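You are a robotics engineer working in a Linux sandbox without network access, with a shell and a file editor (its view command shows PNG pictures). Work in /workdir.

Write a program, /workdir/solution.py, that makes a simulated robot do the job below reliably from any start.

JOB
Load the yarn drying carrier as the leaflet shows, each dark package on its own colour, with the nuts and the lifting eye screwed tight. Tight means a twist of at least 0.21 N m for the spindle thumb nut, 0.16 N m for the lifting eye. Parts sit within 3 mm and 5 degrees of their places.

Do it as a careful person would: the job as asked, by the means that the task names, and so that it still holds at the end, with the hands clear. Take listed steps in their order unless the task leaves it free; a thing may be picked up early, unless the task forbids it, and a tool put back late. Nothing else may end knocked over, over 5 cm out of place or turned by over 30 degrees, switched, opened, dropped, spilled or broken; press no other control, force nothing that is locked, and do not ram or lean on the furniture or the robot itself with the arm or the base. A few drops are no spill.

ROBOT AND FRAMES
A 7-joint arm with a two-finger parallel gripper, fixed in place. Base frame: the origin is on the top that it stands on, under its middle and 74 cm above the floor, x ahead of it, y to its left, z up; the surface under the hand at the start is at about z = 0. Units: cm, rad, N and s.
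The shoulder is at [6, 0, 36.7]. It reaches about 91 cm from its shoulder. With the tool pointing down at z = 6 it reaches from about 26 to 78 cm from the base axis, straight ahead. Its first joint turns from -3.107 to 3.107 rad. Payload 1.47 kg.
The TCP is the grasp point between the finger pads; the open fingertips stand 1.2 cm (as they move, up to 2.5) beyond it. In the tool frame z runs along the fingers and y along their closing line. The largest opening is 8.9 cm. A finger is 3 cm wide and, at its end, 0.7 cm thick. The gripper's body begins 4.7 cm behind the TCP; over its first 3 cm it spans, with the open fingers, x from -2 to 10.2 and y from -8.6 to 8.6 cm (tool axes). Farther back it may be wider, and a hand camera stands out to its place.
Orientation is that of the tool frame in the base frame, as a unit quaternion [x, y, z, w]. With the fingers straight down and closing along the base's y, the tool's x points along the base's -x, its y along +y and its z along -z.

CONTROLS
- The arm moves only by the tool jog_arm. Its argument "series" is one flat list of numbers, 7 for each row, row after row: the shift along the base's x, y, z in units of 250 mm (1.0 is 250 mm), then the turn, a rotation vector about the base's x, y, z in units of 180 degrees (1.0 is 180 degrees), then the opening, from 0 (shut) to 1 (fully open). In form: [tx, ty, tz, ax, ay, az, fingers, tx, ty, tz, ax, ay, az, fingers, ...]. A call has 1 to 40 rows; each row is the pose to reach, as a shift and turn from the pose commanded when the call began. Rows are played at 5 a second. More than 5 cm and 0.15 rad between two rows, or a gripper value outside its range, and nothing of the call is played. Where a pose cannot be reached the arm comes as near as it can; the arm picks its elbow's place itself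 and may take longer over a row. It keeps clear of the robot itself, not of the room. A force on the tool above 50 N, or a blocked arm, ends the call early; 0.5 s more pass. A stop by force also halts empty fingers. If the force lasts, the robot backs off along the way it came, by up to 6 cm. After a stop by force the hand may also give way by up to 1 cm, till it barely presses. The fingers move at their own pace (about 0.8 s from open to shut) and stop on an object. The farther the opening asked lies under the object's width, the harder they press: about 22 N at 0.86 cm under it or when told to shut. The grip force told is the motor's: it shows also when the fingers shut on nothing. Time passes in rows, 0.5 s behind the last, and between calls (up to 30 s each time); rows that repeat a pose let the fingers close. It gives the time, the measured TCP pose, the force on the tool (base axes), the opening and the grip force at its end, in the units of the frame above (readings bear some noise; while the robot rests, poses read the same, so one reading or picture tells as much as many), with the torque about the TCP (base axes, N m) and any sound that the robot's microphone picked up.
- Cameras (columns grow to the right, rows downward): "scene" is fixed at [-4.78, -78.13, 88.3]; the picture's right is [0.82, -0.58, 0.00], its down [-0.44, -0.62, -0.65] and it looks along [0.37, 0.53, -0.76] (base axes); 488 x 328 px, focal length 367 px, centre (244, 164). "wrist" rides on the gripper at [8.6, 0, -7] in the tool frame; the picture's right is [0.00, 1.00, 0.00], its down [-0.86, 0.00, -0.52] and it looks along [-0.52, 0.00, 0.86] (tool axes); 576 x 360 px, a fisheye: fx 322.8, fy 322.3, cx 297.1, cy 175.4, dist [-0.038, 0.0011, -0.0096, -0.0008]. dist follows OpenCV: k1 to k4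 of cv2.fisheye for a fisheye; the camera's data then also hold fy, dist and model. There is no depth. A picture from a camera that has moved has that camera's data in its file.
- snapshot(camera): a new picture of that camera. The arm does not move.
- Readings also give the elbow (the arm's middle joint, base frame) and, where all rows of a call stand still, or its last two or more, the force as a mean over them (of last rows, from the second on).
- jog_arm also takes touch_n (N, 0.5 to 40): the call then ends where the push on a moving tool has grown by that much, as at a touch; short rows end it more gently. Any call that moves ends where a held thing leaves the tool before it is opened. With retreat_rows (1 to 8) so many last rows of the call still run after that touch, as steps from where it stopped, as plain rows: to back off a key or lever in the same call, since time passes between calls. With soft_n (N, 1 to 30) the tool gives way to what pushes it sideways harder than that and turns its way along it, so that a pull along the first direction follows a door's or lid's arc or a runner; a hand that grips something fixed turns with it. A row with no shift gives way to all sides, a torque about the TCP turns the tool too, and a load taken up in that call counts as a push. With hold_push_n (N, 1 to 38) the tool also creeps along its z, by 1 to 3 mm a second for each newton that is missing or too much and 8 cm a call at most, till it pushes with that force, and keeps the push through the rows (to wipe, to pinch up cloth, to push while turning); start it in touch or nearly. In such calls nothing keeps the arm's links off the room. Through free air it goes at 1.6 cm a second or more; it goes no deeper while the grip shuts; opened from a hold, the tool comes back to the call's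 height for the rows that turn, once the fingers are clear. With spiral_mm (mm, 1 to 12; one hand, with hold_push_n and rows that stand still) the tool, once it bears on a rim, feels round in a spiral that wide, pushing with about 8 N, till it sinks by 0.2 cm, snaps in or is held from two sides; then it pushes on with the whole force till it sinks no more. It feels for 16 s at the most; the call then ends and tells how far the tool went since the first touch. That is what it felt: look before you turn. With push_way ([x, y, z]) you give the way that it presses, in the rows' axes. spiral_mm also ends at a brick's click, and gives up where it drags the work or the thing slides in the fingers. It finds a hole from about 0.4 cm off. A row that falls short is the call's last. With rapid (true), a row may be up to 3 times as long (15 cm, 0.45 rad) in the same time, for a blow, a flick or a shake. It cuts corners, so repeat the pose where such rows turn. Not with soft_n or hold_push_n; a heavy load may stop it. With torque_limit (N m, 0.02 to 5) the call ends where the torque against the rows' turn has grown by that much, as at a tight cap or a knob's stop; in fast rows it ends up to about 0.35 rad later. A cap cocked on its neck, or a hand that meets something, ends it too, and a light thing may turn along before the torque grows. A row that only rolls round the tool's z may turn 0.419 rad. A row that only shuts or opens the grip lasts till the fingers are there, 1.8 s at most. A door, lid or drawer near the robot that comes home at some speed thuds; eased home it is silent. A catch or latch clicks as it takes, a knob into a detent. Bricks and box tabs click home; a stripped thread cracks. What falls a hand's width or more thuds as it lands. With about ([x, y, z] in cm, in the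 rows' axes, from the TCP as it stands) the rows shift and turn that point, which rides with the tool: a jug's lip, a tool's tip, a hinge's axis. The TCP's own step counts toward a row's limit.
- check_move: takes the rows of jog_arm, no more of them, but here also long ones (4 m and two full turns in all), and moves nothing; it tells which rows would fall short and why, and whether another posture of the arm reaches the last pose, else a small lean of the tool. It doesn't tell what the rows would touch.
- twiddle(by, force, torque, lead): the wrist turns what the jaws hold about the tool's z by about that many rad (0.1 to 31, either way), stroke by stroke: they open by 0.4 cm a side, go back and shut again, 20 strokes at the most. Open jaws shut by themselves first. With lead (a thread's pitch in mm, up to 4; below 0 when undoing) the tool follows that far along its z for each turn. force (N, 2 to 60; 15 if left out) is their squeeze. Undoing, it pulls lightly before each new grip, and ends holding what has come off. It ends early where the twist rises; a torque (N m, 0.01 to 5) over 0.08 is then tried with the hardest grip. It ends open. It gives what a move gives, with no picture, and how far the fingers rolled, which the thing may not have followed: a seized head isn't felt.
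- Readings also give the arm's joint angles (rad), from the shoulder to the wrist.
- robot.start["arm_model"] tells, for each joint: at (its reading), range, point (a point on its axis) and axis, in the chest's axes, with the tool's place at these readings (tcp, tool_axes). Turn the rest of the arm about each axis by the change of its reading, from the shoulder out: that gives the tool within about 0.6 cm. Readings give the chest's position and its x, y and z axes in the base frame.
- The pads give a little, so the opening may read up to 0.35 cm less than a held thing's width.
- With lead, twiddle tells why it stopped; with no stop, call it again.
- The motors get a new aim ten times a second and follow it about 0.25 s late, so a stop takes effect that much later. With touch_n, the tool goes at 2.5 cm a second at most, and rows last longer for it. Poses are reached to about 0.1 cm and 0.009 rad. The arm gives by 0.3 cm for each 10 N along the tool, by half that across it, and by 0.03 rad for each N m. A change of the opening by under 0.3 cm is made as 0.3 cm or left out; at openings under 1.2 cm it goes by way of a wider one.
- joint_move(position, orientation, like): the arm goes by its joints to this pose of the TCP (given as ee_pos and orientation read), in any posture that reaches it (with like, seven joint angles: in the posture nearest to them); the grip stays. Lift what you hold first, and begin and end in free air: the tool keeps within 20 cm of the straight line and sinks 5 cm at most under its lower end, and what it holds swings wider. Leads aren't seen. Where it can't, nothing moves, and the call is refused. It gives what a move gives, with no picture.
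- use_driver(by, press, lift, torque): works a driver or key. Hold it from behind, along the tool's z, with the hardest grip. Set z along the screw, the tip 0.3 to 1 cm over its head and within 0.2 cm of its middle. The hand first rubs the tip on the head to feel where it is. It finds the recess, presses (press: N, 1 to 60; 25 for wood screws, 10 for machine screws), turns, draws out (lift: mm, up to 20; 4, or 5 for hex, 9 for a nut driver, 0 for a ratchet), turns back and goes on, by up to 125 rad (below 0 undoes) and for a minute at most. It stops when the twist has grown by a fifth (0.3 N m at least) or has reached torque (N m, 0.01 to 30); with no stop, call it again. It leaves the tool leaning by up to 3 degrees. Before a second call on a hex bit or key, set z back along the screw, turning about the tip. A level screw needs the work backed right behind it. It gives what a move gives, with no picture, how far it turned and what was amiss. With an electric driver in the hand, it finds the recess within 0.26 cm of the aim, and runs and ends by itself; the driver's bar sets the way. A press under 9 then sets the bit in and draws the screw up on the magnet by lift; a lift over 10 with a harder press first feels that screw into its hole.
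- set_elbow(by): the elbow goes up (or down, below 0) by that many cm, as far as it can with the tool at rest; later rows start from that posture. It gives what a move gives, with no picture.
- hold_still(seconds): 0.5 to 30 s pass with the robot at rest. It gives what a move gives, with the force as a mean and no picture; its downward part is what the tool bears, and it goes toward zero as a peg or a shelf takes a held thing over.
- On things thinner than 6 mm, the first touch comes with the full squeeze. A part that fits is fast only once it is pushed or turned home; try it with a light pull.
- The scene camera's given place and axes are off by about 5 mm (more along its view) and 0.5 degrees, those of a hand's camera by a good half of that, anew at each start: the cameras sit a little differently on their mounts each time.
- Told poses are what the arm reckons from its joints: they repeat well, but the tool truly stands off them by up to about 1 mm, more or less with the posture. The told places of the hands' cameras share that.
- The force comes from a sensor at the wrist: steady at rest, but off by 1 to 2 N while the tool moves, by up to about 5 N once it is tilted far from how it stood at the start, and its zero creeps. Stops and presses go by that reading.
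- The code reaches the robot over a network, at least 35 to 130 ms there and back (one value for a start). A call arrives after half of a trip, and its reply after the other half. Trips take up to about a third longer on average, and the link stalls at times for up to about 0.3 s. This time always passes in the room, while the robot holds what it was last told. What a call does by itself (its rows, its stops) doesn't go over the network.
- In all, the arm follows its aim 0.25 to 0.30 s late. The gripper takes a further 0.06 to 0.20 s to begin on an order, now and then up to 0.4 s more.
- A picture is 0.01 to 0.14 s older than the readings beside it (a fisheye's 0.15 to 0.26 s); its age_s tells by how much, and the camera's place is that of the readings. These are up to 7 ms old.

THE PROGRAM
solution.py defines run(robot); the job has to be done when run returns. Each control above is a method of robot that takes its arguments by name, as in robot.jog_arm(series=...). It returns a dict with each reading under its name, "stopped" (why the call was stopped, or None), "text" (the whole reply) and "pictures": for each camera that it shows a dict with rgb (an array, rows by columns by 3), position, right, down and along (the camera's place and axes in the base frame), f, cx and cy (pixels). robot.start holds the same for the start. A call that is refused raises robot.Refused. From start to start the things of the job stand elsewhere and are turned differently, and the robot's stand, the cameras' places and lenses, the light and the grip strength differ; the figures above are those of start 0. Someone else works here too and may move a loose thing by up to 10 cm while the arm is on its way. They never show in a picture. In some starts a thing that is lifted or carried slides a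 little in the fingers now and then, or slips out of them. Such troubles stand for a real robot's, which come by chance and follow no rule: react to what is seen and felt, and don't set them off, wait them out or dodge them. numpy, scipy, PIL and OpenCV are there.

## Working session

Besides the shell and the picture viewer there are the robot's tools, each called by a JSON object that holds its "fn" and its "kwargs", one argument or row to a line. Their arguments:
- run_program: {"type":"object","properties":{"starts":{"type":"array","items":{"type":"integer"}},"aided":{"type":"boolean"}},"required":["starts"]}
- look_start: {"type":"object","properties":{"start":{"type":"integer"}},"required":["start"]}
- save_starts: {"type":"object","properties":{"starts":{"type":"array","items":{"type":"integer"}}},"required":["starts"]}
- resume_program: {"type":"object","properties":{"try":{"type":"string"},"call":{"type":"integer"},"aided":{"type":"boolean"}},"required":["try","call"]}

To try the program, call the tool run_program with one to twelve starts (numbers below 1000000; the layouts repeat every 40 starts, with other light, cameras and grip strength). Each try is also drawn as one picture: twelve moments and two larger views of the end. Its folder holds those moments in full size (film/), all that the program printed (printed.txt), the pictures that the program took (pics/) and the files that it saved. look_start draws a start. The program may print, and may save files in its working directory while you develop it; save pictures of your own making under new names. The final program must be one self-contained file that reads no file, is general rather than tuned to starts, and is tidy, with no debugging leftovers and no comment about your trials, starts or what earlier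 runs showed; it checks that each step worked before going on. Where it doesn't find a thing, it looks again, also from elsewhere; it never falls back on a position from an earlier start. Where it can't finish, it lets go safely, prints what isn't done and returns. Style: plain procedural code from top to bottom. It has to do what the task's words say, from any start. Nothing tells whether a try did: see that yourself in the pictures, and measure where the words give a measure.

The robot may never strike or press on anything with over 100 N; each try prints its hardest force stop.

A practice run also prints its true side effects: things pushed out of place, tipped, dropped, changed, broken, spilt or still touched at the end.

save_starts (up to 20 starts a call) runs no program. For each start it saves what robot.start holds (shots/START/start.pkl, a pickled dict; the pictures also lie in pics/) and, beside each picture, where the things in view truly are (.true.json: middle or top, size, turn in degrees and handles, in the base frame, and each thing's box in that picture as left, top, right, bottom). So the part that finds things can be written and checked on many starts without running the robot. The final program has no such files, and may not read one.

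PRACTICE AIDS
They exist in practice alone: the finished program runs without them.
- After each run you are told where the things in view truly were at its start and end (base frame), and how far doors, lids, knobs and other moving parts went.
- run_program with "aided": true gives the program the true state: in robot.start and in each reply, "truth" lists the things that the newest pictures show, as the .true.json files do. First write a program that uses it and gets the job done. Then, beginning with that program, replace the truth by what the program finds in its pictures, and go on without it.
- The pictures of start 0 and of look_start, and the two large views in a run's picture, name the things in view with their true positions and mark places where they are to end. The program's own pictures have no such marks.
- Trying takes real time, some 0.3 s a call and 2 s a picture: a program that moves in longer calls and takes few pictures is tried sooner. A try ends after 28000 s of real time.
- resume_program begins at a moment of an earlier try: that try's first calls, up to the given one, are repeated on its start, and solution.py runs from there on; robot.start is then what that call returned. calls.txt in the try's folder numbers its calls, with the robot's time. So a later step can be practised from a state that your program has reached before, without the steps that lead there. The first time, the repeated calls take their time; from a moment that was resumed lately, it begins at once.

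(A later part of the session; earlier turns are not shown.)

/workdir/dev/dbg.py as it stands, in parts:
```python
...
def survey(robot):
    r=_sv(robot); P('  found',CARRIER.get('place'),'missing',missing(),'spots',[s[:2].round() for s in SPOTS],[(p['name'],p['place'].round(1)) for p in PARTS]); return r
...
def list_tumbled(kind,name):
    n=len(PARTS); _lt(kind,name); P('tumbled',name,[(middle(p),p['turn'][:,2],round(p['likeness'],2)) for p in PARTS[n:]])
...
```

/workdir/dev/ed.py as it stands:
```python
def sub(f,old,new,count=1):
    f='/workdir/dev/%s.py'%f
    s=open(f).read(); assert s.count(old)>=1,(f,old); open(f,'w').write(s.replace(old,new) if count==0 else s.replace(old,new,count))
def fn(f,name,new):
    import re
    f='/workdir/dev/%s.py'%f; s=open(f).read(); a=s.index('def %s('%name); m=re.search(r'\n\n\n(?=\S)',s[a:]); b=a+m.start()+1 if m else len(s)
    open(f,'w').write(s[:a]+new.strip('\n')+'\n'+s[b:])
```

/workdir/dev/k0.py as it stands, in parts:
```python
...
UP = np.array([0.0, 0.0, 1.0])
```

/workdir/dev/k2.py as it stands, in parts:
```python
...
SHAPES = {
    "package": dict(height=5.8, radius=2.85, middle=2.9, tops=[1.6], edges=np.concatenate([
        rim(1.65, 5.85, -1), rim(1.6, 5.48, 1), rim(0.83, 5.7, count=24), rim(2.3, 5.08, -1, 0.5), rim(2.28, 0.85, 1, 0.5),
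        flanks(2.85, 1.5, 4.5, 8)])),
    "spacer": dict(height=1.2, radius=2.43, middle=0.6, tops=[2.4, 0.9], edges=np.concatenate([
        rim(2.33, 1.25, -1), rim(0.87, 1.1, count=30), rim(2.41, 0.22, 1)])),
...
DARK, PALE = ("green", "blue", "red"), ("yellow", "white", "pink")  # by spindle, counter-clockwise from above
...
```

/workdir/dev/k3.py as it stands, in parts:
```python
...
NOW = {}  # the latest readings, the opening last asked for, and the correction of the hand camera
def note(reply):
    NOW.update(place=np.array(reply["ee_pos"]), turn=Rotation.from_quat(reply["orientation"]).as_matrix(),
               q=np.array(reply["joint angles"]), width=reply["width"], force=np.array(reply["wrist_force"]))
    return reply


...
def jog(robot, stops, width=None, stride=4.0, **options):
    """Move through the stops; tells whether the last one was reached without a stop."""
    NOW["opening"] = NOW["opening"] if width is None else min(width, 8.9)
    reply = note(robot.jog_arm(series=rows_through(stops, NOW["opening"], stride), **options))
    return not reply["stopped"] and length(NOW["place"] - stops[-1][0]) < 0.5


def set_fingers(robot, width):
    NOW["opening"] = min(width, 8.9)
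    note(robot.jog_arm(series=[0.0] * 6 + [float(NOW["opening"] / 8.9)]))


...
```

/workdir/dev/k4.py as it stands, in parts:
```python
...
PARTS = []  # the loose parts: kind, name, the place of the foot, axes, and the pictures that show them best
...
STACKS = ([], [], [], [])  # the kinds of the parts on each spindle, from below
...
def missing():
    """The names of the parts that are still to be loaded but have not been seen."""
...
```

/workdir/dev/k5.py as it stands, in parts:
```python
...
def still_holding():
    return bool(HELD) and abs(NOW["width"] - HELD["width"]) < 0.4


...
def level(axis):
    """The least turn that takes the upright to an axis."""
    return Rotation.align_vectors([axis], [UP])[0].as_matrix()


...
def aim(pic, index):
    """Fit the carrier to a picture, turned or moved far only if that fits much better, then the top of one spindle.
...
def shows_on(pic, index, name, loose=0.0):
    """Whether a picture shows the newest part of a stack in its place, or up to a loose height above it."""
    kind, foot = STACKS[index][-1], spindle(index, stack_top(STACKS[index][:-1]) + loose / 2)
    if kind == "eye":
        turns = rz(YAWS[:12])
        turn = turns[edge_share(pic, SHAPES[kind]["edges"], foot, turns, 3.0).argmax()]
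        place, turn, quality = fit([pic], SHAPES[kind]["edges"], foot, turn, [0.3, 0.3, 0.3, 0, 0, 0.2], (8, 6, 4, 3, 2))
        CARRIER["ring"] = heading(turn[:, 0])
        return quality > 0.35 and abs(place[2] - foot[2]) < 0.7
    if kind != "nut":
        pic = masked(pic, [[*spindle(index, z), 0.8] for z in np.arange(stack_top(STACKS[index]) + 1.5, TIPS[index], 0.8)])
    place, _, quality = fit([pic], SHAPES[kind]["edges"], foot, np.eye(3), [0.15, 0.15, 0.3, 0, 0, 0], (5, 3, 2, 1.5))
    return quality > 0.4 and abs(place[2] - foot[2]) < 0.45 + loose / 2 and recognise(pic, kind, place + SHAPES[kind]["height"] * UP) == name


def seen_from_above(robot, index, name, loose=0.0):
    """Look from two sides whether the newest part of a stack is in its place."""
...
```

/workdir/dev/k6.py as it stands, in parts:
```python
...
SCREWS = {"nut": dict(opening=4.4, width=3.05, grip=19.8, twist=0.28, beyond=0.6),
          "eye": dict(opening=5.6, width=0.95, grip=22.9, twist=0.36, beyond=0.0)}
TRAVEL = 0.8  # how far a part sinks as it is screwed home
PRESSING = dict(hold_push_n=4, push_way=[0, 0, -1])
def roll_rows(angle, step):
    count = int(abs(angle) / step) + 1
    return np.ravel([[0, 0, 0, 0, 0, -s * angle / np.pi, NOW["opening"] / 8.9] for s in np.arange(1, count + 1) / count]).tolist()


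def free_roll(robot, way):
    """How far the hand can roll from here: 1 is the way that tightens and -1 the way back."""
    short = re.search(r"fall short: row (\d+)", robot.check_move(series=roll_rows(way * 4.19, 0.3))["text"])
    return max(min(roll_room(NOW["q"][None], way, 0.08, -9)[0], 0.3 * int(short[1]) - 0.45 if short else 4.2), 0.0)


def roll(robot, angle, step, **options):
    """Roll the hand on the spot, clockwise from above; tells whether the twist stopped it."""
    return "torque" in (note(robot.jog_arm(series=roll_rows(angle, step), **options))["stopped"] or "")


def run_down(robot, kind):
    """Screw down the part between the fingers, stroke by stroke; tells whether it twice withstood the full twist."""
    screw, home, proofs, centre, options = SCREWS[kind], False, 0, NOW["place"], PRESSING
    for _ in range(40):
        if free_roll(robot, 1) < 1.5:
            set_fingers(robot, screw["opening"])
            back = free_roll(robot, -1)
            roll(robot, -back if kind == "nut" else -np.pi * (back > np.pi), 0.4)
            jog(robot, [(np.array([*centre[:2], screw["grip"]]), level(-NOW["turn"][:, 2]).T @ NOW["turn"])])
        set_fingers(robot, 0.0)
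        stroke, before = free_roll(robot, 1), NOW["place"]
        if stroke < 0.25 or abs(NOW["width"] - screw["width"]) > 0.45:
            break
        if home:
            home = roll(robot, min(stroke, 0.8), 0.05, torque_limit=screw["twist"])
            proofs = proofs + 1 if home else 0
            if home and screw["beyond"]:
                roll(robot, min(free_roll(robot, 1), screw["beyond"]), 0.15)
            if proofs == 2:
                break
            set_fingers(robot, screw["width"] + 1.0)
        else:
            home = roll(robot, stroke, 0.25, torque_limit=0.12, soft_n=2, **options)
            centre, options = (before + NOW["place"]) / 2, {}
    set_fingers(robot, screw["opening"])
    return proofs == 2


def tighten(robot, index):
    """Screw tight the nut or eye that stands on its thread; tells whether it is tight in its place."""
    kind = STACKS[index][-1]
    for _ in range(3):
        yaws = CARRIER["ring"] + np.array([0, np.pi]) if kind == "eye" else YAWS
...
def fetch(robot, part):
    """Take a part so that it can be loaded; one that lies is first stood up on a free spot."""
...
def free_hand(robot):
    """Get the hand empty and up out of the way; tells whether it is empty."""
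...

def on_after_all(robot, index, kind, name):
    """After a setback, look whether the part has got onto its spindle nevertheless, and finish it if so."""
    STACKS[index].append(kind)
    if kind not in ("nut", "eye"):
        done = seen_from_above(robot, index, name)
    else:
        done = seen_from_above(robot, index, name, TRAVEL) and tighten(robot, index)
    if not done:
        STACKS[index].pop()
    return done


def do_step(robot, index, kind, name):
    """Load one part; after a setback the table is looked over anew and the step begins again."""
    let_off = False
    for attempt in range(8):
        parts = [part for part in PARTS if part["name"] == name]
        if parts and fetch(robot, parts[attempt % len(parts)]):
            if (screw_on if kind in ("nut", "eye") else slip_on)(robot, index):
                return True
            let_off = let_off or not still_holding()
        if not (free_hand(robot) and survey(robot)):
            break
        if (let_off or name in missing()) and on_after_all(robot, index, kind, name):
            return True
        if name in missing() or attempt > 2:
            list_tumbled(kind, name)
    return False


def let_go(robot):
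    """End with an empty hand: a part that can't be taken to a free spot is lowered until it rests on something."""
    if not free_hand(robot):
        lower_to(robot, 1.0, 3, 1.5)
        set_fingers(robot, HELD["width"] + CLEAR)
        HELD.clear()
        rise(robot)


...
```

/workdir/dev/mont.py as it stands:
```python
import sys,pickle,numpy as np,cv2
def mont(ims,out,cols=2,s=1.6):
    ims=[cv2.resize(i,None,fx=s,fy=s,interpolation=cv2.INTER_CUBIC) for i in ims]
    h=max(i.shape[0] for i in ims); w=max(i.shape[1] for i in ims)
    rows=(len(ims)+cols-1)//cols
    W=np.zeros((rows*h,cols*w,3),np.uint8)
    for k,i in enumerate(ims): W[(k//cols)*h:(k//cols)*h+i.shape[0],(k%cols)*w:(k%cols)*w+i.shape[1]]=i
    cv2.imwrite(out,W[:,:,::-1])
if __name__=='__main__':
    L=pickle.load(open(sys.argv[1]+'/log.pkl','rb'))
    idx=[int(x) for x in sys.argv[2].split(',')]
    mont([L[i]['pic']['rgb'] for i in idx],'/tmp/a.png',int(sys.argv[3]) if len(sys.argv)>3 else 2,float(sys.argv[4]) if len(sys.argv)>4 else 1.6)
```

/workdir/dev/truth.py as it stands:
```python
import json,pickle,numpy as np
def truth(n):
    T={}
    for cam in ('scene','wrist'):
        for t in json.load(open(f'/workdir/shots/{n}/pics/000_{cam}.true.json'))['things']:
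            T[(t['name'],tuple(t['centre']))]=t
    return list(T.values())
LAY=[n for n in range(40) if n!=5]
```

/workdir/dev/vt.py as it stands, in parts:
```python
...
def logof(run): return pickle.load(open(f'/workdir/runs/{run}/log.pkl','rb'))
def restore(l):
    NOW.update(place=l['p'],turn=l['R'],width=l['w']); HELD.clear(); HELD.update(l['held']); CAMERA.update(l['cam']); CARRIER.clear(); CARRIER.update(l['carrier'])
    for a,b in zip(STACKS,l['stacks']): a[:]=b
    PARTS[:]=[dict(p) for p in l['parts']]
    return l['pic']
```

```bash
cd /workdir; cat dev/k0.py dev/dbg.py dev/vt.py dev/t39.py dev/t29.py; ls runs | tail -30
```

```text
"""Load the yarn drying carrier. Lengths are in cm and angles in rad, in the base frame."""
import re

import cv2
import numpy as np
from scipy.optimize import least_squares
from scipy.spatial.transform import Rotation

UP = np.array([0.0, 0.0, 1.0])


import pickle,time,sys
np.set_printoptions(precision=2,suppress=True,linewidth=250)
LOG=[]; _F=open('trace.txt','w'); _D=[0]; _T=[0.0]
def _s(x,n=150):
    if isinstance(x,dict): return '{%s %s}'%(x.get('name',''),_s(x.get('place','')))
    if isinstance(x,tuple): return '('+', '.join(_s(y) for y in x)+')'
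    if isinstance(x,np.ndarray) and x.shape==(3,3): return 'z'+str(x[:,2])
    if isinstance(x,(float,np.floating)): return '%.2f'%x
    if isinstance(x,list) and x and isinstance(x[0],dict): return '[%d]'%len(x)
    return str(x)[:n].replace('\n','')
def P(*a): print(' '*_D[0],*a,file=_F,flush=True)
def _trace(name):
    f=globals()[name]
    def g(*a,**k):
        args=' '.join(_s(x,30) for x in a if isinstance(x,(int,str,float,dict)))
        big=name in _BIG
        if big: P('>',name,args,'t=%.0f'%_T[0]); _D[0]+=1
        try: r=f(*a,**k)
        finally:
            if big: _D[0]-=1
        P('<',name,'' if big else args,'=',_s(r)); return r
    globals()[name]=g
_BIG=[n for n in 'do_step survey take slip_on screw_on tighten run_down hover seated put_down inspect_eye free_hand come_over on_after_all seen_from_above'.split() if n in globals()]
for n in _BIG+[n for n in 'recheck measure_held measure_eye aim find_carrier reach_down shut_on eye_in shows_on feel_in thread_takes'.split() if n in globals()]: _trace(n)
_snap=snap
def snap(robot):
    p=_snap(robot); p['i']=len(LOG)
    LOG.append(dict(pic=p,p=NOW['place'],R=NOW['turn'],w=NOW['width'],held={k:v for k,v in HELD.items() if k!='pics'},stacks=[list(s) for s in STACKS],carrier=dict(CARRIER),cam=dict(CAMERA),parts=[dict(x,pics=[q['i'] for q in x['pics']]) for x in PARTS],spots=list(SPOTS),t=_T[0],truth=_TR[0]))
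    P('snap',len(LOG)-1,NOW['place']); return p
_fit=fit; _LASTFIT=[None]
def fit(*a,**k):
    r=_fit(*a,**k); _LASTFIT[0]=r
    import sys
    who=sys._getframe(1).f_code.co_name
    if who in ('recheck','shows_on','fit_carrier_','measure_eye'): P('  fit',who,_s(r))
    return r
_mh=measure_held
def measure_held(pic):
    b=(HELD['place'].copy(),HELD['turn'][:,2].copy()); r=_mh(pic); P('  held',b[0],b[1],'->',HELD['place'],HELD['turn'][:,2]); return r
_me=measure_eye
def measure_eye(pics):
    b=(HELD['place'].copy(),HELD['turn'][:,2].copy()); r=_me(pics); P('  held',b[0],b[1],'->',HELD['place'],HELD['turn'][:,2]); return r
_sv=survey
def survey(robot):
    r=_sv(robot); P('  found',CARRIER.get('place'),'missing',missing(),'spots',[s[:2].round() for s in SPOTS],[(p['name'],p['place'].round(1)) for p in PARTS]); return r
_lt=list_tumbled
def list_tumbled(kind,name):
    n=len(PARTS); _lt(kind,name); P('tumbled',name,[(middle(p),p['turn'][:,2],round(p['likeness'],2)) for p in PARTS[n:]])
_gg=go_to_gate
def go_to_gate(robot,ways,posts):
    w=_gg(robot,ways,posts)
    P('way',len(ways),'None' if w is None else 'rank %d cost %.1f z%s x%s q%s'%([i for i,x in enumerate(ways) if x is w][0],w['cost'],w['turn'][:,2],w['turn'][:,0],w['q'])); return w
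_TR=[None]
class _R:
    def __init__(s,r): s.r=r; s.start=r.start; s.Refused=r.Refused; s.n=0
    def __getattr__(s,name):
        def call(**k):
            try: r=getattr(s.r,name)(**k)
            except s.r.Refused as e: P('REFUSED',name,NOW['q'],np.array(k.get('like',0)),str(e)[:60]); raise
            s.n+=1
            _T[0]=r.get('t',_T[0])
            if r.get('truth'): _TR[0]=r['truth']
            o={a:b for a,b in k.items() if a not in('series','position','orientation','like','seconds','camera')}
            if name=='check_move':
                if 'fall short' in r['text'] and sys._getframe(1).f_code.co_name!="free_roll": P('#%d'%s.n,name,r['text'][:200])
            elif name not in('snapshot','hold_still') and (o or r.get('stopped') or r.get('heard') or _VERB[0]):
                ex={a:b for a,b in r.items() if a in('heard','fingers rolled','strokes','the tool went since the first touch')}
                P('#%d'%s.n,name,','.join('%s=%s'%(a[:6],b) for a,b in o.items() if a!='push_way'),'p',np.array(r['ee_pos']),'w',r['width'],'F',r['wrist_force'],'T',r['wrist_torque'],'q7 %.1f'%r['joint angles'][6],'STOP '+str(r['stopped'])[11:(110 if 'spiral_mm' in k else 60)] if r.get('stopped') else '',_s(str(ex),120) if ex else '', r['text'][r['text'].find('the twist'):][:70] if name=='twiddle' else '')
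            return r
        return call
_VERB=[False]
_run=run
def run(robot):
    try: _run(_R(robot))
    finally:
        pickle.dump(LOG,open('log.pkl','wb')); print('stacks',[len(s) for s in STACKS],'t %.0f cpu %.0f'%(_T[0],time.process_time()))
_fr=free_roll
def free_roll(robot,way):
    r=_fr(robot,way)
    if r<1.5 and (way<0 or NOW['width']<3.6): P('  free_roll',way,'%.2f'%r,'model %.2f'%roll_room(NOW['q'][None],way,0.08,-9)[0],NOW['q'],NOW['width'])
    return r
import sys,pickle,time; sys.path.insert(0,'/workdir/dev')
for f in ('k0','k1','k2','k2b','k3','k4','k5','k6'): exec(open(f'/workdir/dev/{f}.py').read())
from truth import *
from mont import mont
np.set_printoptions(precision=2,suppress=True,linewidth=200)
def load(run):
    L=pickle.load(open(f'/workdir/runs/{run}/log.pkl','rb')); out=[]
    for l in L:
        if l.get('cam','wrist')!='wrist': out.append(None); continue
        R=l['R'] if 'R' in l else Rotation.from_quat(l['q']).as_matrix()
        b=finger_balls(l.get('w',7)); 
        out.append(dict(l['pic'],place=l['p'],turn=R,truth=l.get('truth'),hiders=np.column_stack([l['p']+b[:,:3]@R.T,b[:,3]+0.2])))
    return out
def white(pics):
    px=np.concatenate([p['rgb'][::4,::4].reshape(-1,3) for p in pics if p]).astype(float)
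    s=np.ptp(px,axis=1)/px.max(1).clip(1); b=px.mean(1)
    CAMERA['white']=np.median(px[(s<.25)&(b>np.percentile(b,55))],0)
KIND=lambda t:'package' if 'yarn' in t['name'] else 'spacer' if 'spacer' in t['name'] else 'plate' if 'plate' in t['name'] else 'nut' if 'nut' in t['name'] else 'eye' if 'eye' in t['name'] else 'carrier'
def tparts(T):
    out=[]
    for t in T:
        k=KIND(t)
        if k=='carrier':
            for nm,a in zip(DARK,np.radians(t.get('yaw',0)+np.array([-90,30,150]))): out.append(dict(kind='seat',name=nm,place=np.array([t['centre'][0]+6.5*np.cos(a),t['centre'][1]+6.5*np.sin(a),2.7]),tilt=0))
        elif k!='eye': out.append(dict(kind=k,name=t['name'].split()[0] if k=='package' else k,place=np.array([*t['centre'][:2],t['foot_top_z'][0]]),tilt=t.get('tilt',0)))
    return out
def overlay(pic,model,place,turn,half=None,K=4):
    P,_,f=edge_points(pic,model,place,turn); uv=project(pic,P); ok=f&in_sight(pic,P)
    c=uv.mean(0); half=half or int(abs(uv-c).max()*1.25)+4; K=200/half
    M=np.array([[K,0,200-K*c[0]],[0,K,200-K*c[1]]]); im=cv2.warpAffine(pic['rgb'],M,(400,400),flags=cv2.INTER_CUBIC)
    for p in uv[ok]: cv2.circle(im,tuple(int(round(x*4)) for x in (p-c)*K+200),5,(255,0,255),-1,cv2.LINE_AA,2)
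    return im
import os
def prepared(run):
    pics=load(run); white(pics); f=f'/workdir/runs/{run}/cal.pkl'
    if not os.path.exists(f):
        CAMERA['mount']=np.zeros(6)
        F=[s for p in pics for k in SHAPES if k!='eye' for s in sightings(p,k,2.7 if k=='seat' else .4)]
        G=grouped(F); calibrate(G)
        for s in F: s['pic']=[i for i,p in enumerate(pics) if p is s['pic']][0]
        pickle.dump((CAMERA['mount'],G),open(f,'wb'))
    CAMERA['mount'],G=pickle.load(open(f,'rb'))
    for g in G:
        for s in g: s['pic']=pics[s['pic']]
    return pics,G
SURV=[f'014_start{n}' for n in [1,2,3,4,6,7,8,9,10,11,14,23]]
def logof(run): return pickle.load(open(f'/workdir/runs/{run}/log.pkl','rb'))
def restore(l):
    NOW.update(place=l['p'],turn=l['R'],width=l['w']); HELD.clear(); HELD.update(l['held']); CAMERA.update(l['cam']); CARRIER.clear(); CARRIER.update(l['carrier'])
    for a,b in zip(STACKS,l['stacks']): a[:]=b
    PARTS[:]=[dict(p) for p in l['parts']]
    return l['pic']
from vt import *
import glob,re,os,collections
_fit=fit; LAST=[0]
def fit(*a,**k):
    r=_fit(*a,**k); LAST[0]=r; return r
import vt; vt.fit=fit
res=collections.defaultdict(list)
order=['package','spacer','package','plate','nut']
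for run in sorted(glob.glob('/workdir/runs/033_*')):
    tr=open(run+'/trace.txt').read(); run=os.path.basename(run); L=logof(run)
    for m in re.finditer(r'snap (\d+) .*\n(?:.*< aim.*\n)?.*fit shows_on.*\n\s*< shows_on \{ \} (\d) (\w+).*= (\w+)',tr):
        i=int(m[2]); 
        if i==3: continue
        pic=restore(L[int(m[1])]); 
        if 'aim' in m[0]: aim(pic,i)
        n=len(STACKS[i]); names=[DARK[i],'spacer',PALE[i],'plate','nut']
        if run=='033_start77' and i==1 and n>=4:
            if n==5: continue
            n=3
        if run=='033_start86' and n==5 and i==1: continue
        for k in (n-1,n,n+1):
            if 1<=k<=5:
                STACKS[i][:]=order[:k]; r=shows_on(pic,i,names[k-1]); res[(names[n-1],names[k-1])].append((r,LAST[0][2]))
for k,v in sorted(res.items()):
    v=np.array(v,float); print(k,len(v),'said yes',int(v[:,0].sum()),'q',np.percentile(v[:,1],[0,10,50,100]), 'q of yes',np.sort(v[v[:,0]>0,1])[[0,-1]] if v[:,0].any() else '')
from vt import *
from PIL import Image
ims=[]
for a in sys.argv[1:]:
    run,pt,lo,hi,half,n=a.split(':'); pt=np.array([float(x) for x in pt.split(',')]); half=float(half)
    L=logof(run); CAMERA.update(L[-1]['cam'])
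    c=[(length(l['pic']['position']-pt),i) for i,l in enumerate(L) if int(lo)<=i<int(hi) and in_sight(l['pic'],pt[None])[0]]
    for d,i in sorted(c)[:int(n)]:
        p=L[i]['pic']; u=project(p,pt); K=150/(half*323/d)
        ims.append(cv2.warpAffine(p['rgb'],np.array([[K,0,150-K*u[0]],[0,K,150-K*u[1]]]),(300,300),flags=cv2.INTER_CUBIC)); print(run,i,round(d),end='; ')
while len(ims)%4: ims.append(0*ims[0])
Image.fromarray(np.vstack([np.hstack(ims[i:i+4]) for i in range(0,len(ims),4)])).save('pics/m.png')
031_start59
031_start63
031_start64
031_start65
031_start67
031_start69
031_start70
031_start71
031_start73
031_start76
032_start47
032_start49
032_start63
032_start67
032_start69
032_start70
033_start74
033_start75
033_start77
033_start78
033_start79
033_start81
033_start82
033_start83
033_start84
033_start86
033_start88
033_start90
034_start86
035_start86
```

```bash
cd /workdir; grep -n "blocked" runs/033_start86/trace.txt | head -4 | cut -c1-260; grep -c blocked runs/033_start86/trace.txt; n=$(grep -n "blocked" runs/033_start86/trace.txt | head -1 | cut -d: -f1); sed -n "$((n-12)),$((n+3))p" runs/033_start86/trace.txt | cut -c1-220; grep -l blocked runs/03[0-5]*/trace.txt; cat dev/e10.py
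```

```text
522:     #602 jog_arm torque=0.12,soft_n=2,hold_p=4 p [30.41  2.16 19.65] w 3.12 F [0.9, -0.4, 1.3] T [0.07, 0.1, -0.01] q7 1.1 STOP row 15: the arm was blocked (arm near the robot's  
523:     #606 jog_arm torque=0.12,soft_n=2 p [30.41  2.16 19.65] w 3.12 F [1.0, 0.1, 0.6] T [0.04, 0.12, -0.01] q7 1.1 STOP row 2: the arm was blocked (arm near the robot's   
524:     #610 jog_arm torque=0.12,soft_n=2 p [30.41  2.16 19.65] w 3.12 F [0.9, 0.0, 0.8] T [0.03, 0.12, -0.01] q7 1.1 STOP row 1: the arm was blocked (arm near the robot's   
525:     #614 jog_arm torque=0.12,soft_n=2 p [30.41  2.16 19.65] w 3.12 F [0.9, -0.1, 0.8] T [0.03, 0.11, -0.01] q7 1.1 STOP row 1: the arm was blocked (arm near the robot's   
442
    < aim { } 1 = [30.51  2.26  0.  ]
   < hover  = True
   #588 jog_arm touch_=3,soft_n=1.5 p [30.55  2.18 20.72] w 2.96 F [0.2, -0.7, 1.6] T [0.02, 0.1, 0.0] q7 -1.5 STOP row 7: the force on the tool changed by as much a  
   #589 jog_arm touch_=3,soft_n=1.5 p [30.55  2.17 20.72] w 2.96 F [0.6, -0.6, 1.6] T [0.03, 0.12, 0.0] q7 -1.5 STOP row 2: the force on the tool changed by as much a  
   #590 jog_arm spiral=3,hold_p=4 p [30.44  2.06 20.28] w 2.96 F [0.9, -0.5, 1.9] T [0.1, 0.06, 0.0] q7 -1.5 STOP row 5: it sank and bears again, or is held from two sides; the commanded pose is now the measured o {'the 
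   < feel_in 1 3 = True
   > tighten 1 t=953
    > come_over 1 19.80 4.40 3.90 t=954
     way 165 rank 0 cost 0.7 z[ 0. -0. -1.] x[-0.26  0.97 -0.  ] q[ 0.15 -0.61 -0.07  2.98 -0.06  0.77 -1.7 ]
     #598 jog_arm touch_=8 p [30.54  2.27 19.78] w 4.37 F [0.8, -0.1, 0.9] T [0.03, 0.11, 0.01] q7 -1.7   
    < come_over  = True
    > run_down nut t=961
     #602 jog_arm torque=0.12,soft_n=2,hold_p=4 p [30.41  2.16 19.65] w 3.12 F [0.9, -0.4, 1.3] T [0.07, 0.1, -0.01] q7 1.1 STOP row 15: the arm was blocked (arm near the robot's  
     #606 jog_arm torque=0.12,soft_n=2 p [30.41  2.16 19.65] w 3.12 F [1.0, 0.1, 0.6] T [0.04, 0.12, -0.01] q7 1.1 STOP row 2: the arm was blocked (arm near the robot's   
     #610 jog_arm torque=0.12,soft_n=2 p [30.41  2.16 19.65] w 3.12 F [0.9, 0.0, 0.8] T [0.03, 0.12, -0.01] q7 1.1 STOP row 1: the arm was blocked (arm near the robot's   
     #614 jog_arm torque=0.12,soft_n=2 p [30.41  2.16 19.65] w 3.12 F [0.9, -0.1, 0.8] T [0.03, 0.11, -0.01] q7 1.1 STOP row 1: the arm was blocked (arm near the robot's   
runs/031_start59/trace.txt
runs/031_start69/trace.txt
runs/031_start70/trace.txt
runs/033_start79/trace.txt
runs/033_start86/trace.txt


def run(robot):
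    np.set_printoptions(precision=2,suppress=True,linewidth=200)
    note(robot.start); NOW['opening']=8.9; rise(robot)
    def st(n): print(n,NOW['place'],NOW['q'],'own %.1f'%clearances(NOW['q'][None],NOW['width'],obstacles())[0][0],'jr %.2f'%joint_room(NOW['q']))
    print(travel(robot,np.array([-1.47,-0.85,0.39,2.64,0.31,1.32,0.55]),obstacles())); st('wedged')
    print(travel(robot,np.array([2.07,-1.51,-0.78,2.55,-0.85,1.92,-1.5]),obstacles())); st('other')
    q=np.array([0.15,-0.61,-0.07,2.98,-0.06,0.77,-1.7]); _,_,p,R=frames(q); top=gate(p,34)
    way=[p+s*(top-p) for s in np.linspace(0,1,9)[1:]]
    high,_=sweep(q[None],[w[None] for w in way],[R[None]]*len(way),4.4,obstacles())
    print(travel(robot,high[0],obstacles())); jog(robot,[(p+5*UP,R)],4.4); lower_to(robot,p[2],8); st('on')
    set_fingers(robot,3.0)
    for opt in (dict(torque_limit=0.12,soft_n=2),dict(torque_limit=0.12),{},dict(torque_limit=0.12,soft_n=2)):
        f=free_roll(robot,1); print('free',f)
        r=note(robot.jog_arm(series=roll_rows(f,0.25),**opt)); print(r['stopped']); st('rolled')
        print(robot.check_move(series=roll_rows(1.5,0.3))['text'][:300])
        b=free_roll(robot,-1); r=note(robot.jog_arm(series=roll_rows(-b,0.4))); print(b,r['stopped']); st('back')
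```

```bash
cd /workdir; cat dev/k1.py
```

```text
# ---------------------------------------------------------------- the arm's shape

SHOULDER = np.array([6.0, 0.0, 36.7])
LIMITS = np.array([[-3.054, 3.054], [-2.025, 2.059], [-3.054, 3.054], [-0.052, 3.159],
                   [-3.054, 3.054], [-1.658, 3.107], [-3.054, 3.054]])
# Balls that fill the links: link, x, y, z, radius.
ARM_BALLS = np.array([
    [0, 0, 0, 0, 6.5], [0, 0, 4, 0, 6.0],
    [1, 0, 8, 0, 5.2], [1, 0, 7.5, 6, 5.2], [1, 0, 4, 11, 5.2], [1, 0, 0, 16, 4.6],
    [2, 0, 0, -7, 4.5], [2, 4, -1.5, -1, 4.8],
    [3, 0, -6.5, 0, 4.5], [3, -4, -6, 4, 4.3], [3, -7.75, -3, 9, 4.2], [3, -7.75, 0, 15, 4.0],
    [4, 0, 0, -14, 3.9], [4, 0, -1.5, -9.5, 3.8], [4, 0, -3, -5, 3.6], [4, 0, -3, 0, 3.8],
    [5, 0, 2, 0, 4.0], [5, -4, 1.5, 0, 4.0], [5, -7.6, 0, 0, 4.2], [5, -7.6, 0, 4.5, 4.0]])
# Balls that fill the gripper's body and the camera, in the tool frame: x, y, z, radius.
HAND_BALLS = np.array([
    [0, 0, -16.5, 4.0], [0, 1.8, -13, 3.7], [0, -1.8, -13, 3.7], [0, 2.2, -10, 3.3], [0, -2.2, -10, 3.3],
    [0, 0, -7.3, 2.7], [0, 2.8, -7.3, 2.7], [0, -2.8, -7.3, 2.7], [-4.4, 0, -10, 2.3],
    [4.2, 0, -12, 1.3], [6.6, 0, -10.2, 1.2], [9.3, 0, -8.1, 1.9]])
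STAND_LOW, STAND_HIGH = np.array([-13.5, -13.5, 6.5]), np.array([13.5, 22.0, 9.7])
# Upright posts: x, y, radius, top.
ROBOT_POSTS = np.array([[0, 0, 11.3, 7], [6, 0, 6.2, 34], [6, 0, 7.6, 12], [-10.5, 15.5, 5.5, 150]])
# A map of the table in cells of 0.5 cm: how far it is to ground that was not seen to be bare, where tall things may stand.
TICKS, TALL = np.arange(-90, 100, 0.5), 30.0
ROOM = np.full((len(TICKS), len(TICKS)), 99.0)


def rz(a):
    c, s, o = np.cos(a), np.sin(a), np.zeros(np.shape(a))
    return np.stack([c, -s, o, s, c, o, o, o, o + 1], -1).reshape(o.shape + (3, 3))


def ry(a):
    c, s, o = np.cos(a), np.sin(a), np.zeros(np.shape(a))
    return np.stack([c, o, s, o, o + 1, o, -s, o, c], -1).reshape(o.shape + (3, 3))


def wrap(a):
    return (a + np.pi) % (2 * np.pi) - np.pi


def length(v):
    return np.linalg.norm(v, axis=-1)


def unit(v):
    return v / (length(v)[..., None] + 1e-12)


def heading(vector):
    return np.arctan2(vector[..., 1], vector[..., 0])


def placed(balls, place, turn):
    return np.column_stack([place + balls[:, :3] @ turn.T, balls[:, 3]])


def pointing_down(yaw, tilt=0.0):
    """Tool axes with the camera toward yaw; a tilt above 0 raises the camera's side."""
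    return rz(yaw + np.pi) @ ry(np.pi + tilt)


def finger_reach(width):
    """How far the fingertips stand beyond the TCP at an opening."""
    return np.sqrt(5.5 ** 2 - (width / 2 - 0.95) ** 2) - 3.04


def frames(q):
    """The axes and origins of the seven links, the TCP and the tool's axes at joint angles q."""
    axes = [rz(q[..., 0])]
    for i in range(1, 7):
        axes.append(axes[-1] @ (ry if i % 2 else rz)(q[..., i]))
    upper = SHOULDER + axes[1] @ [0, 0, 29.3]
    elbow = upper + axes[2] @ [5.25, 0, 0]
    wrist = elbow + axes[3] @ [-7.75, 0, 34.25]
    flange = wrist + axes[5] @ [-7.6, 0, 9.7]
    shoulder = np.broadcast_to(SHOULDER, wrist.shape)
    origins = [shoulder, shoulder, upper, elbow, wrist, wrist, flange]
    return np.stack(axes, -3), np.stack(origins, -2), flange + axes[6] @ [0, 0, 15.0], axes[6] * [-1, -1, 1]


def postures(places, turns, step=0.2):
    """Joint angles for each of the tool poses, over the last joint's range, and the pose that each belongs to."""
    last = np.arange(-2.9, 2.91, step)
    index, q7 = np.repeat(np.arange(len(places)), len(last)), np.tile(last, len(places))
    link6 = (turns[index] * [-1, -1, 1]) @ rz(-q7)
    wrist = places[index] - 15.0 * turns[index, :, 2] - link6 @ [-7.6, 0, 9.7] - SHOULDER
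    a, b = np.hypot(5.25, 29.3), np.hypot(7.75, 34.25)
    bend = (length(wrist) ** 2 - a * a - b * b) / (2 * a * b)
    q4 = np.arccos(np.clip(bend, -1, 1)) + np.arctan2(5.25, 29.3) + np.arctan2(7.75, 34.25)
    in4 = [-7.75, 0, 34.25] + np.einsum("nji,j->ni", ry(q4), [5.25, 0, 29.3])
    in6 = np.einsum("nji,nj->ni", link6, wrist)
    lean = in4[:, 2] / np.hypot(in6[:, 0], in6[:, 2])
    found = []
    for side in (1, -1):
        q6 = side * np.arccos(np.clip(lean, -1, 1)) - np.arctan2(in6[:, 0], in6[:, 2])
        in5 = np.einsum("nij,nj->ni", ry(q6), in6)
        q5 = np.arctan2(in4[:, 1], in4[:, 0]) - np.arctan2(in5[:, 1], in5[:, 0])
        link3 = link6 @ ry(-q6) @ rz(-q5) @ ry(-q4)
        for sign in (1, -1):
            q1 = np.arctan2(sign * link3[:, 1, 2], sign * link3[:, 0, 2])
            q2 = sign * np.arccos(np.clip(link3[:, 2, 2], -1, 1))
            q3 = np.arctan2(sign * link3[:, 2, 1], -sign * link3[:, 2, 0])
            found.append(np.stack([q1, q2, q3, q4, wrap(q5), wrap(q6), q7], 1))
    q = np.concatenate(found)
    good = np.tile((abs(bend) < 0.985) & (abs(lean) < 1), 4) & (joint_room(q) > 0.05)
    return q[good], np.tile(index, 4)[good]


def joint_room(q):
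    return np.minimum(q - LIMITS[:, 0], LIMITS[:, 1] - q).min(-1)


def flipped(q):
    """Which postures have the wrist bent the other way, which is awkward to get to."""
    return (q[:, 5] < 0.15) | (abs(q[:, 4]) > 1.6)


def follow(q, places, turns):
    """The postures that jogging leads to from q over a short way: the joints move as little as they can."""
    for _ in range(3):
        axes, origins, tcp, tool = frames(q)
        hinges = np.stack([axes[:, i, :, 2 - i % 2] for i in range(7)], 1)
        jac = np.concatenate([np.cross(hinges, tcp[:, None] - origins) / 100, hinges], 2)
        miss = np.concatenate([(places - tcp) / 100, np.cross(tool, turns, axis=1).sum(2) / 2], 1)
        gram = jac.transpose(0, 2, 1) @ jac + 1e-5 * np.eye(6)
        q = q + (jac @ np.linalg.solve(gram, miss[..., None]))[..., 0]
    return q


def finger_balls(width):
    tip, half = finger_reach(width), width / 2
    side = [[x, half + 0.3, tip - 0.55, 0.55] for x in (-1.05, 0, 1.05)]
    side += [[x, half + 0.6, tip - z, 0.95] for x in (-0.75, 0.75) for z in (2.0, 3.5)]
    side += [[0, half + 2.4, tip - 5.0, 1.3], [0, half + 3.7, tip - 6.9, 1.4]]
    return np.concatenate([side, np.array(side) * [1, -1, 1, 1]])


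def gap_to(side, over):
    """The distance from an upright thing of a point that far beside it and over it; below 0 inside."""
    return np.hypot(np.maximum(side, 0), np.maximum(over, 0)) + np.minimum(np.maximum(side, over), 0)


def post_gaps(centres, radii, posts):
    """The least gap between balls and upright posts, for each posture."""
    side = np.hypot(centres[..., 0, None] - posts[:, 0], centres[..., 1, None] - posts[:, 1]) - posts[:, 2]
    return (gap_to(side, centres[..., 2, None] - posts[:, 3]).min(2) - radii).min(1)


def ball_gaps(centres, radii, one, other):
    return (length(centres[:, one, None] - centres[:, None, other]) - radii[one, None] - radii[other]).min((1, 2))


def clearances(q, width, posts, load=()):
    """For each posture the gaps that the robot keeps to itself, to the table and the posts on it, and to unknown ground."""
    axes, origins, tcp, tool = frames(q)
    link = ARM_BALLS[:, 0].astype(int)
    hand = np.concatenate([HAND_BALLS, finger_balls(width), np.reshape(load, (-1, 4))])
    centres = np.concatenate([origins[:, link] + np.einsum("nkij,kj->nki", axes[:, link], ARM_BALLS[:, 1:4]),
                              tcp[:, None] + hand[:, :3] @ tool.transpose(0, 2, 1)], 1)
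    radii = np.concatenate([ARM_BALLS[:, 4], hand[:, 3]])
    link = np.concatenate([link, np.full(len(HAND_BALLS), 6), np.full(len(hand) - len(HAND_BALLS), 7)])
    moving = link >= 2
    beside = length(np.maximum(np.maximum(STAND_LOW - centres, centres - STAND_HIGH), 0)) - radii
    own = np.min([beside.min(1), post_gaps(centres[:, moving], radii[moving], ROBOT_POSTS),
                  post_gaps(centres[:, link == 1], radii[link == 1], ROBOT_POSTS[-1:]),
                  ball_gaps(centres, radii, link >= 4, link <= 1),
                  ball_gaps(centres, radii, link >= 6, (link == 2) | (link == 3))], 0)
    floor = (centres[..., 2] - radii)[:, link < 7].min(1) - 1.3
    cells = np.searchsorted(TICKS[:-1], centres[..., :2])
    unknown = (gap_to(ROOM[cells[..., 1], cells[..., 0]], centres[..., 2] - TALL) - radii).min(1)
    return own, np.minimum(floor, post_gaps(centres[:, moving], radii[moving], posts)), unknown


def strain(q, width, posts, load=()):
    """A cost for each posture: 0 with room on all sides, over 100 where it is not to be used."""
    own, room, unknown = clearances(q, width, posts, load)
    joints = joint_room(q)
    cost = np.maximum(2.5 - own, 0) + 1.5 * np.maximum(2.0 - room, 0) + np.clip(2.0 - unknown, 0, 15) + 6 * np.maximum(0.3 - joints, 0)
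    return cost + 100 * ((own < 0.4) | (room < 0.15) | (joints < 0.06))


def sweep(q, places, turns, width, posts, load=()):
    """Jog each posture through rows of poses; gives the last postures and the worst cost on the way."""
    worst = np.zeros(len(q))
    for place, turn in zip(places, turns):
        moved = follow(q, place, turn)
        jerk = abs(moved - q).max(1)
        worst = np.maximum(worst, strain(moved, width, posts, load) + 100 * (jerk > 0.6) + 5 * np.maximum(jerk - 0.3, 0))
        q = moved
    return q, worst


def roll_room(q, way, margin, gap):
    """How far the hand can roll on the spot from each posture, with margins to the joints' ends and to the robot itself.

    way is 1 for clockwise from above and -1 for the other way round."""
    _, _, places, turns = frames(q)
    room, free = 0.0, True
    for angle in np.arange(1, 15) * 0.3:
        q = follow(q, places, rz(-way * angle) @ turns)
        free = free & (joint_room(q) > margin) & (clearances(q, 4.4, ROBOT_POSTS)[0] > gap)
        room = room + 0.3 * free
    return room


def gate(places, height):
    """Where the way to a place leaves the travelling height: above it, but within easy reach."""
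    out = places[..., :2] - SHOULDER[:2]
    spot = SHOULDER[:2] + unit(out) * np.clip(length(out), 25, 58)[..., None]
    return np.concatenate([spot, np.full(spot.shape[:-1] + (1,), float(height))], -1)


def approaches(now, places, turns, costs, width, posts, load=(), rise=8.0, back=0.0, inmost=0.0, height=34.0):
    """Ways to one of the tool poses from a gate, the best first. Each passes a pose over it, from where the hand looks.

    That pose lies higher by rise, back from the camera's side by back, and no nearer to the shoulder than inmost."""
    q, index = postures(places, turns)
    q, index = q[costs[index] < 100], index[costs[index] < 100]
    if not len(q):
        return []
    habit = costs[index] + 0.25 * abs(q - now).max(1) + 0.25 * abs(q[:, 2]) + 0.25 * abs(q[:, 4]) + 2 * (abs(q[:, 4]) > 1.3)
    likely = np.argsort(habit)[:6000]
    q, index, habit = q[likely], index[likely], habit[likely]
    final = strain(q, width, posts)
    order = np.argsort(habit + final)
    order = order[final[order] < 100]
    order = np.concatenate([order[:60], order[60::max(1, len(order) // 120)]])
    if not len(order):
        return []
    q, index, habit, final = q[order], index[order], habit[order], final[order]
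    out = (places[index] - SHOULDER) * [1, 1, 0]
    over = places[index] + rise * UP - back * unit(turns[index, :, 0] * [1, 1, 0]) + unit(out) * np.maximum(inmost - length(out), 0)[:, None]
    top = gate(over, max(height, over[:, 2].max()))
    corners = [places[index], places[index] + 3 * UP, over, top]
    way = [a + s * (b - a) for a, b in zip(corners, corners[1:]) for s in np.linspace(0, 1, int(length(b - a).max() / 3.2) + 2)[1:]]
    high, worst = sweep(q, way, [turns[index]] * len(way), width, posts, load)
    cost = habit + (final + worst) / 2 + 4 * flipped(high)
    return [dict(place=places[index[i]], turn=turns[index[i]], over=over[i], gate=top[i], q=q[i], high=high[i],
                 cost=cost[i], index=index[i]) for i in np.argsort(cost) if worst[i] < 100]
```

```bash
cd /workdir; for r in 031_start59 031_start69 031_start70 033_start79; do echo $r $(grep -c blocked runs/$r/trace.txt); grep -A2 blocked runs/$r/trace.txt | head -4 | cut -c1-210; done; cat runs/035_start86/printed.txt | cut -c1-200 | head -30
```

```text
031_start59 4
     #639 jog_arm torque=0.12,soft_n=2,hold_p=4 p [30.21  3.45 19.72] w 3.0 F [-0.1, 1.6, 1.4] T [-0.16, -0.13, -0.01] q7 0.9 STOP row 15: the arm was blocked (arm near the robot's  
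     #643 jog_arm torque=0.12,soft_n=2 p [30.23  3.46 19.71] w 3.0 F [-0.5, 1.0, 0.6] T [-0.15, -0.15, -0.01] q7 1.0 STOP row 3: the arm was blocked (arm near the robot's   
     #647 jog_arm torque=0.12,soft_n=2 p [30.26  3.46 19.71] w 3.0 F [-0.1, 1.1, 1.0] T [-0.13, -0.06, -0.01] q7 1.2 STOP row 3: the arm was blocked (arm near the robot's   
     #651 jog_arm torque=0.12,soft_n=2 p [30.29  3.49 19.71] w 3.0 F [-0.4, 1.2, 0.9] T [-0.2, -0.11, 0.0] q7 1.4 STOP row 3: the arm was blocked (arm near the robot's   
031_start69 2
   #904 jog_arm  p [25.37 18.09 37.39] w 0.99 F [-3.4, -2.6, -35.1] T [0.14, -0.13, 0.0] q7 0.3 STOP row 6: the arm was blocked; the commanded pose is  
  < take  = False
  > free_hand  t=1339
   #905 jog_arm  p [24.64 17.3  36.59] w 0.0 F [0.4, 0.4, 6.3] T [0.15, -0.07, -0.02] q7 0.3 STOP row 2: the arm was blocked; the commanded pose is {'heard': 'thud'} 
031_start70 1
   #926 jog_arm  p [28.8  -2.38 33.76] w 0.99 F [-0.3, 1.0, -40.0] T [0.14, -0.42, 0.1] q7 0.1 STOP row 6: the arm was blocked; the commanded pose is  
  < take  = False
  > free_hand  t=1384
033_start79 39
     #537 jog_arm torque=0.12,soft_n=2 p [29.78  8.84 19.71] w 3.13 F [-0.2, 0.4, 0.1] T [0.02, -0.01, -0.03] q7 1.2 STOP row 1: the arm was blocked (arm near the robot's   
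     #541 jog_arm torque=0.12,soft_n=2 p [29.78  8.84 19.71] w 3.13 F [-0.4, 0.0, 0.1] T [0.0, -0.05, -0.04] q7 1.2 STOP row 1: the arm was blocked (arm near the robot's   
     #545 jog_arm torque=0.12,soft_n=2 p [29.78  8.84 19.71] w 3.13 F [-0.3, 0.1, 0.0] T [0.0, -0.03, -0.03] q7 1.2 STOP row 1: the arm was blocked (arm near the robot's   
     #549 jog_arm torque=0.12,soft_n=2 p [29.78  8.84 19.71] w 3.13 F [-0.4, 0.0, 0.0] T [0.0, -0.05, -0.03] q7 1.2 STOP row 1: the arm was blocked (arm near the robot's   
True
wedged [ 20.8  -21.26  33.8 ] [-1.42 -0.84  0.36  2.64  0.28  1.31  0.59] own -0.1 jr 0.51
True
other [26.45 14.69 34.15] [ 2.01 -1.45 -0.78  2.56 -0.82  1.86 -1.55] own 10.4 jr 0.57
True
on [30.47  2.28 19.87] [ 0.18 -0.62 -0.1   2.99 -0.09  0.76 -1.68] own 3.9 jr 0.17
free 4.199999999999999
stopped in row 15: the arm was blocked (arm near the robot's body); the commanded pose is now the measured one
rolled [30.5   2.29 19.82] [-0.36 -0.67  0.55  2.96  0.45  0.84  1.08] own -0.0 jr 0.20
every row is in reach
4.199999999999999 None
back [30.46  2.31 19.86] [ 0.4  -0.64 -0.38  2.98 -0.31  0.79 -2.57] own 3.6 jr 0.18
free 4.199999999999999
None
rolled [30.47  2.25 19.8 ] [-0.35 -0.67  0.53  2.96  0.44  0.83  1.09] own 0.2 jr 0.19
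every row is in reach
4.199999999999999 None
back [30.48  2.31 19.8 ] [ 0.43 -0.65 -0.42  2.98 -0.35  0.8  -2.54] own 3.6 jr 0.18
free 4.199999999999999
None
rolled [30.49  2.26 19.79] [-0.34 -0.66  0.51  2.96  0.42  0.83  1.11] own 0.6 jr 0.20
every row is in reach
4.199999999999999 None
back [30.46  2.3  19.82] [ 0.43 -0.65 -0.41  2.98 -0.34  0.8  -2.55] own 3.6 jr 0.18
free 4.199999999999999
None
rolled [30.52  2.31 19.85] [-0.3  -0.65  0.48  2.96  0.39  0.82  1.13] own 1.1 jr 0.20
every row is in reach
4.199999999999999 None
back [30.47  2.31 19.84] [ 0.45 -0.66 -0.44  2.97 -0.36  0.8  -2.53] own 3.6 jr 0.18
```

```bash
cd /workdir/dev; mkdir -p old/v33; cp k*.py old/v33/; cat > /tmp/p.py <<'EOF'
from ed import *
fn('k6','roll','''
def roll(robot, angle, step, **options):
    """Roll the hand on the spot, clockwise from above; gives what stopped it, if anything."""
    return note(robot.jog_arm(series=roll_rows(angle, step), **options))["stopped"] or ""
''')
fn('k6','run_down','''
def run_down(robot, kind):
    """Screw down the part between the fingers, stroke by stroke; tells whether it twice withstood the full twist."""
    screw, home, proofs, stop, centre, options = SCREWS[kind], False, 0, "", NOW["place"], PRESSING
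    for _ in range(30):
        if "blocked" in stop or free_roll(robot, 1) < 1.5:
            set_fingers(robot, screw["opening"])
            back = free_roll(robot, -1)
            if roll(robot, -back if kind == "nut" else -np.pi * (back > np.pi), 0.4) and kind == "eye":
                break
            jog(robot, [(np.array([*centre[:2], screw["grip"]]), level(-NOW["turn"][:, 2]).T @ NOW["turn"])])
        set_fingers(robot, 0.0)
        stroke, before, turn = free_roll(robot, 1), NOW["place"], NOW["turn"]
        if stroke < 0.25 or abs(NOW["width"] - screw["width"]) > 0.45:
            break
        if home:
            stop = roll(robot, min(stroke, 0.8), 0.05, torque_limit=screw["twist"])
            proofs = proofs + 1 if "torque" in stop else 0
            if proofs and screw["beyond"]:
                roll(robot, min(free_roll(robot, 1), screw["beyond"]), 0.15)
            if proofs == 2:
                break
            set_fingers(robot, screw["width"] + 1.0)
        else:
            was_blocked, stop = "blocked" in stop, roll(robot, stroke, 0.25, torque_limit=0.12, soft_n=2, **options)
            if was_blocked and "blocked" in stop and NOW["turn"][:, 0] @ turn[:, 0] > 0.95:
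                break
            centre, options = (before + NOW["place"]) / 2, {}
        home = "torque" in stop
    set_fingers(robot, screw["opening"])
    return proofs == 2
''')
s=open('k6.py').read()
a=s.index('def on_after_all'); b=s.index('def let_go')
s=s[:a]+'''def do_step(robot, index, kind, name):
    """Load one part. After a setback the table is looked over anew, and the spindle too, in case the part has got onto it."""
    let_off, perched = False, 0
    for attempt in range(8):
        parts = [part for part in PARTS if part["name"] == name]
        if parts and not perched and fetch(robot, parts[attempt % len(parts)]):
            if (screw_on if kind in SCREWS else slip_on)(robot, index):
                return True
            let_off = let_off or not still_holding()
        if not free_hand(robot) or perched > 1 or not survey(robot):
            break
        if let_off or name in missing():
            STACKS[index].append(kind)
            perched = perched + 1 if seen_from_above(robot, index, name, TRAVEL * (kind in SCREWS)) else 0
            if perched and (kind not in SCREWS or tighten(robot, index)):
                return True
            STACKS[index].pop()
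        if name in missing() or attempt > 2:
            list_tumbled(kind, name)
    return False


'''+s[b:]
open('k6.py','w').write(s)
sub('k5','''    place, _, quality = fit([pic], SHAPES[kind]["edges"], foot, np.eye(3), [0.15, 0.15, 0.3, 0, 0, 0], (5, 3, 2, 1.5))
    return quality > 0.4 and''','''    search = np.eye(3), [0.15, 0.15, 0.3, 0, 0, 0], (5, 3, 2, 1.5)
    place, _, quality = fit([pic], SHAPES[kind]["edges"], foot, *search)
    if kind == "plate" and fit([pic], SHAPES["package"]["edges"], foot - SHAPES["package"]["height"] * UP, *search)[2] > quality:
        return False
    return quality > 0.4 and''')
EOF
PYTHONPATH=. python3 /tmp/p.py
grep -h "run_down" /workdir/runs/033_start7[458]/trace.txt | head -0
python3 - <<'EOF'
import re,glob
n=[]
for f in glob.glob('/workdir/runs/033_*/trace.txt'):
    t=open(f).read()
    for m in re.finditer(r'> run_down (\w+).*?< run_down  = (\w+)',t,re.S):
        n.append((m[1],m[2],m[0].count('torque=')))
import collections; print(sorted(collections.Counter(n).items()))
EOF
cat > t40.py <<'EOF'
from vt import *
import glob,re,os,collections
_fit=fit; LAST=[]
def fit(*a,**k):
    r=_fit(*a,**k); LAST.append(r[2]); return r
import vt; vt.fit=fit
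res=collections.defaultdict(list)
order=['package','spacer','package','plate','nut']
for run in sorted(glob.glob('/workdir/runs/03[13]_*')):
    if not os.path.exists(run+'/log.pkl'): continue
    tr=open(run+'/trace.txt').read(); run=os.path.basename(run); L=logof(run)
    for m in re.finditer(r'snap (\d+) .*\n(?:.*< aim.*\n)?.*fit shows_on.*\n\s*< shows_on \{ \} (\d) (\w+).*= (\w+)',tr):
        i=int(m[2])
        if i==3: continue
        pic=restore(L[int(m[1])])
        n=len(STACKS[i]); names=[DARK[i],'spacer',PALE[i],'plate','nut']
        if run=='033_start77' and i==1 and n==4: n=3
        if n not in (3,4): continue
        if 'aim' in m[0]: aim(pic,i)
        STACKS[i][:]=order[:4]; LAST.clear(); r=shows_on(pic,i,'plate'); res[names[n-1]].append((r,LAST[0],LAST[1]))
for k,v in sorted(res.items()):
    v=np.array(v,float); d=v[:,1]-v[:,2]; print(k,len(v),'yes',int(v[:,0].sum()),'plate-package',np.sort(d)[[0,1,2,len(d)//2,-3,-2,-1]])
EOF
cd ..; python3 dev/t40.py
```

```text
[(('eye', 'True', 9), 1), (('eye', 'True', 10), 10), (('nut', 'False', 2), 1), (('nut', 'False', 40), 12), (('nut', 'True', 3), 1), (('nut', 'True', 10), 1), (('nut', 'True', 11), 10), (('nut', 'True', 12), 19), (('nut', 'True', 13), 2)]
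pink 22 yes 0 plate-package [-0.37 -0.34 -0.33 -0.27 -0.2  -0.12 -0.12]
plate 66 yes 64 plate-package [-0.08  0.06  0.08  0.2   0.31  0.33  0.35]
white 39 yes 0 plate-package [-0.37 -0.35 -0.35 -0.18  0.    0.01  0.01]
yellow 23 yes 0 plate-package [-0.43 -0.42 -0.37 -0.24 -0.17 -0.17 -0.12]
```

```bash
cd /workdir; grep -m1 "found" runs/033_start77/trace.txt | cut -c1-900; grep -n "take {plate" runs/033_start77/trace.txt | head; python3 - <<'EOF'
import sys; sys.path.insert(0,'dev')
from vt import *
L=logof('033_start77')
for i,l in enumerate(L):
    if l['held'].get('kind')=='plate': print(i,l['p'],end=';')
print([ (p['name'],p['place']) for p in L[20]['parts'] if p['kind']=='plate'])
EOF
```

```text
   found [24.75 20.36 -0.  ] missing [] spots [array([ 8., 42.]), array([ 6., 32.]), array([-1., 41.]), array([ 9., 50.]), array([ 21., -28.]), array([ 12., -28.])] [('spacer', array([39.5,  0.1,  0.5])), ('spacer', array([ 37.1, -12.6,   0.5])), ('spacer', array([ 30.5, -28.6,   0. ])), ('plate', array([30. , -8.1,  0.5])), ('nut', array([20.5, -8.1,  0.5])), ('plate', array([30. ,  0.1,  0.5])), ('white', array([39.6, 53.7,  0.5])), ('red', array([39.3, 37.7,  0.5])), ('yellow', array([29.8, 37.9,  0.5])), ('plate', array([ 26.7, -15.5,   0.5])), ('pink', array([20.6, 54.1,  0.5])), ('nut', array([ 42.5, -15.5,   0.5])), ('blue', array([30.1, 53.9,  0.5])), ('nut', array([ 20.5, -16.3,   0.5])), ('green', array([17.9, 45.1,  0.5])), ('eye', array([27.3, 45.3,  0.5]))]
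297:  > take {plate [29.97 -8.12  0.5 ]} t=465
325:  > take {plate [29.96  0.08  0.5 ]} t=502
389:  > take {plate [ 26.66 -15.54   0.5 ]} t=751
40 [17.33 23.62 22.63];43 [27.13 18.05 22.59];72 [27.96 22.54 22.68];[('plate', array([29.97, -8.12,  0.5 ])), ('plate', array([29.96,  0.08,  0.5 ])), ('plate', array([ 26.68, -15.52,   0.5 ]))]
```

```bash
cd /workdir; python3 dev/t29.py 033_start77:30.3,1.9,1.6:44:70:4.5:4 033_start77:26.7,-15.5,1.1:44:70:4.5:3  033_start77:26.7,-15.5,1.1:70:72:4.5:1
```

```text
033_start77 68 44; 033_start77 65 44; 033_start77 53 45; 033_start77 46 48; 033_start77 52 44; 033_start77 53 45; 033_start77 65 46; 033_start77 71 19; 
```

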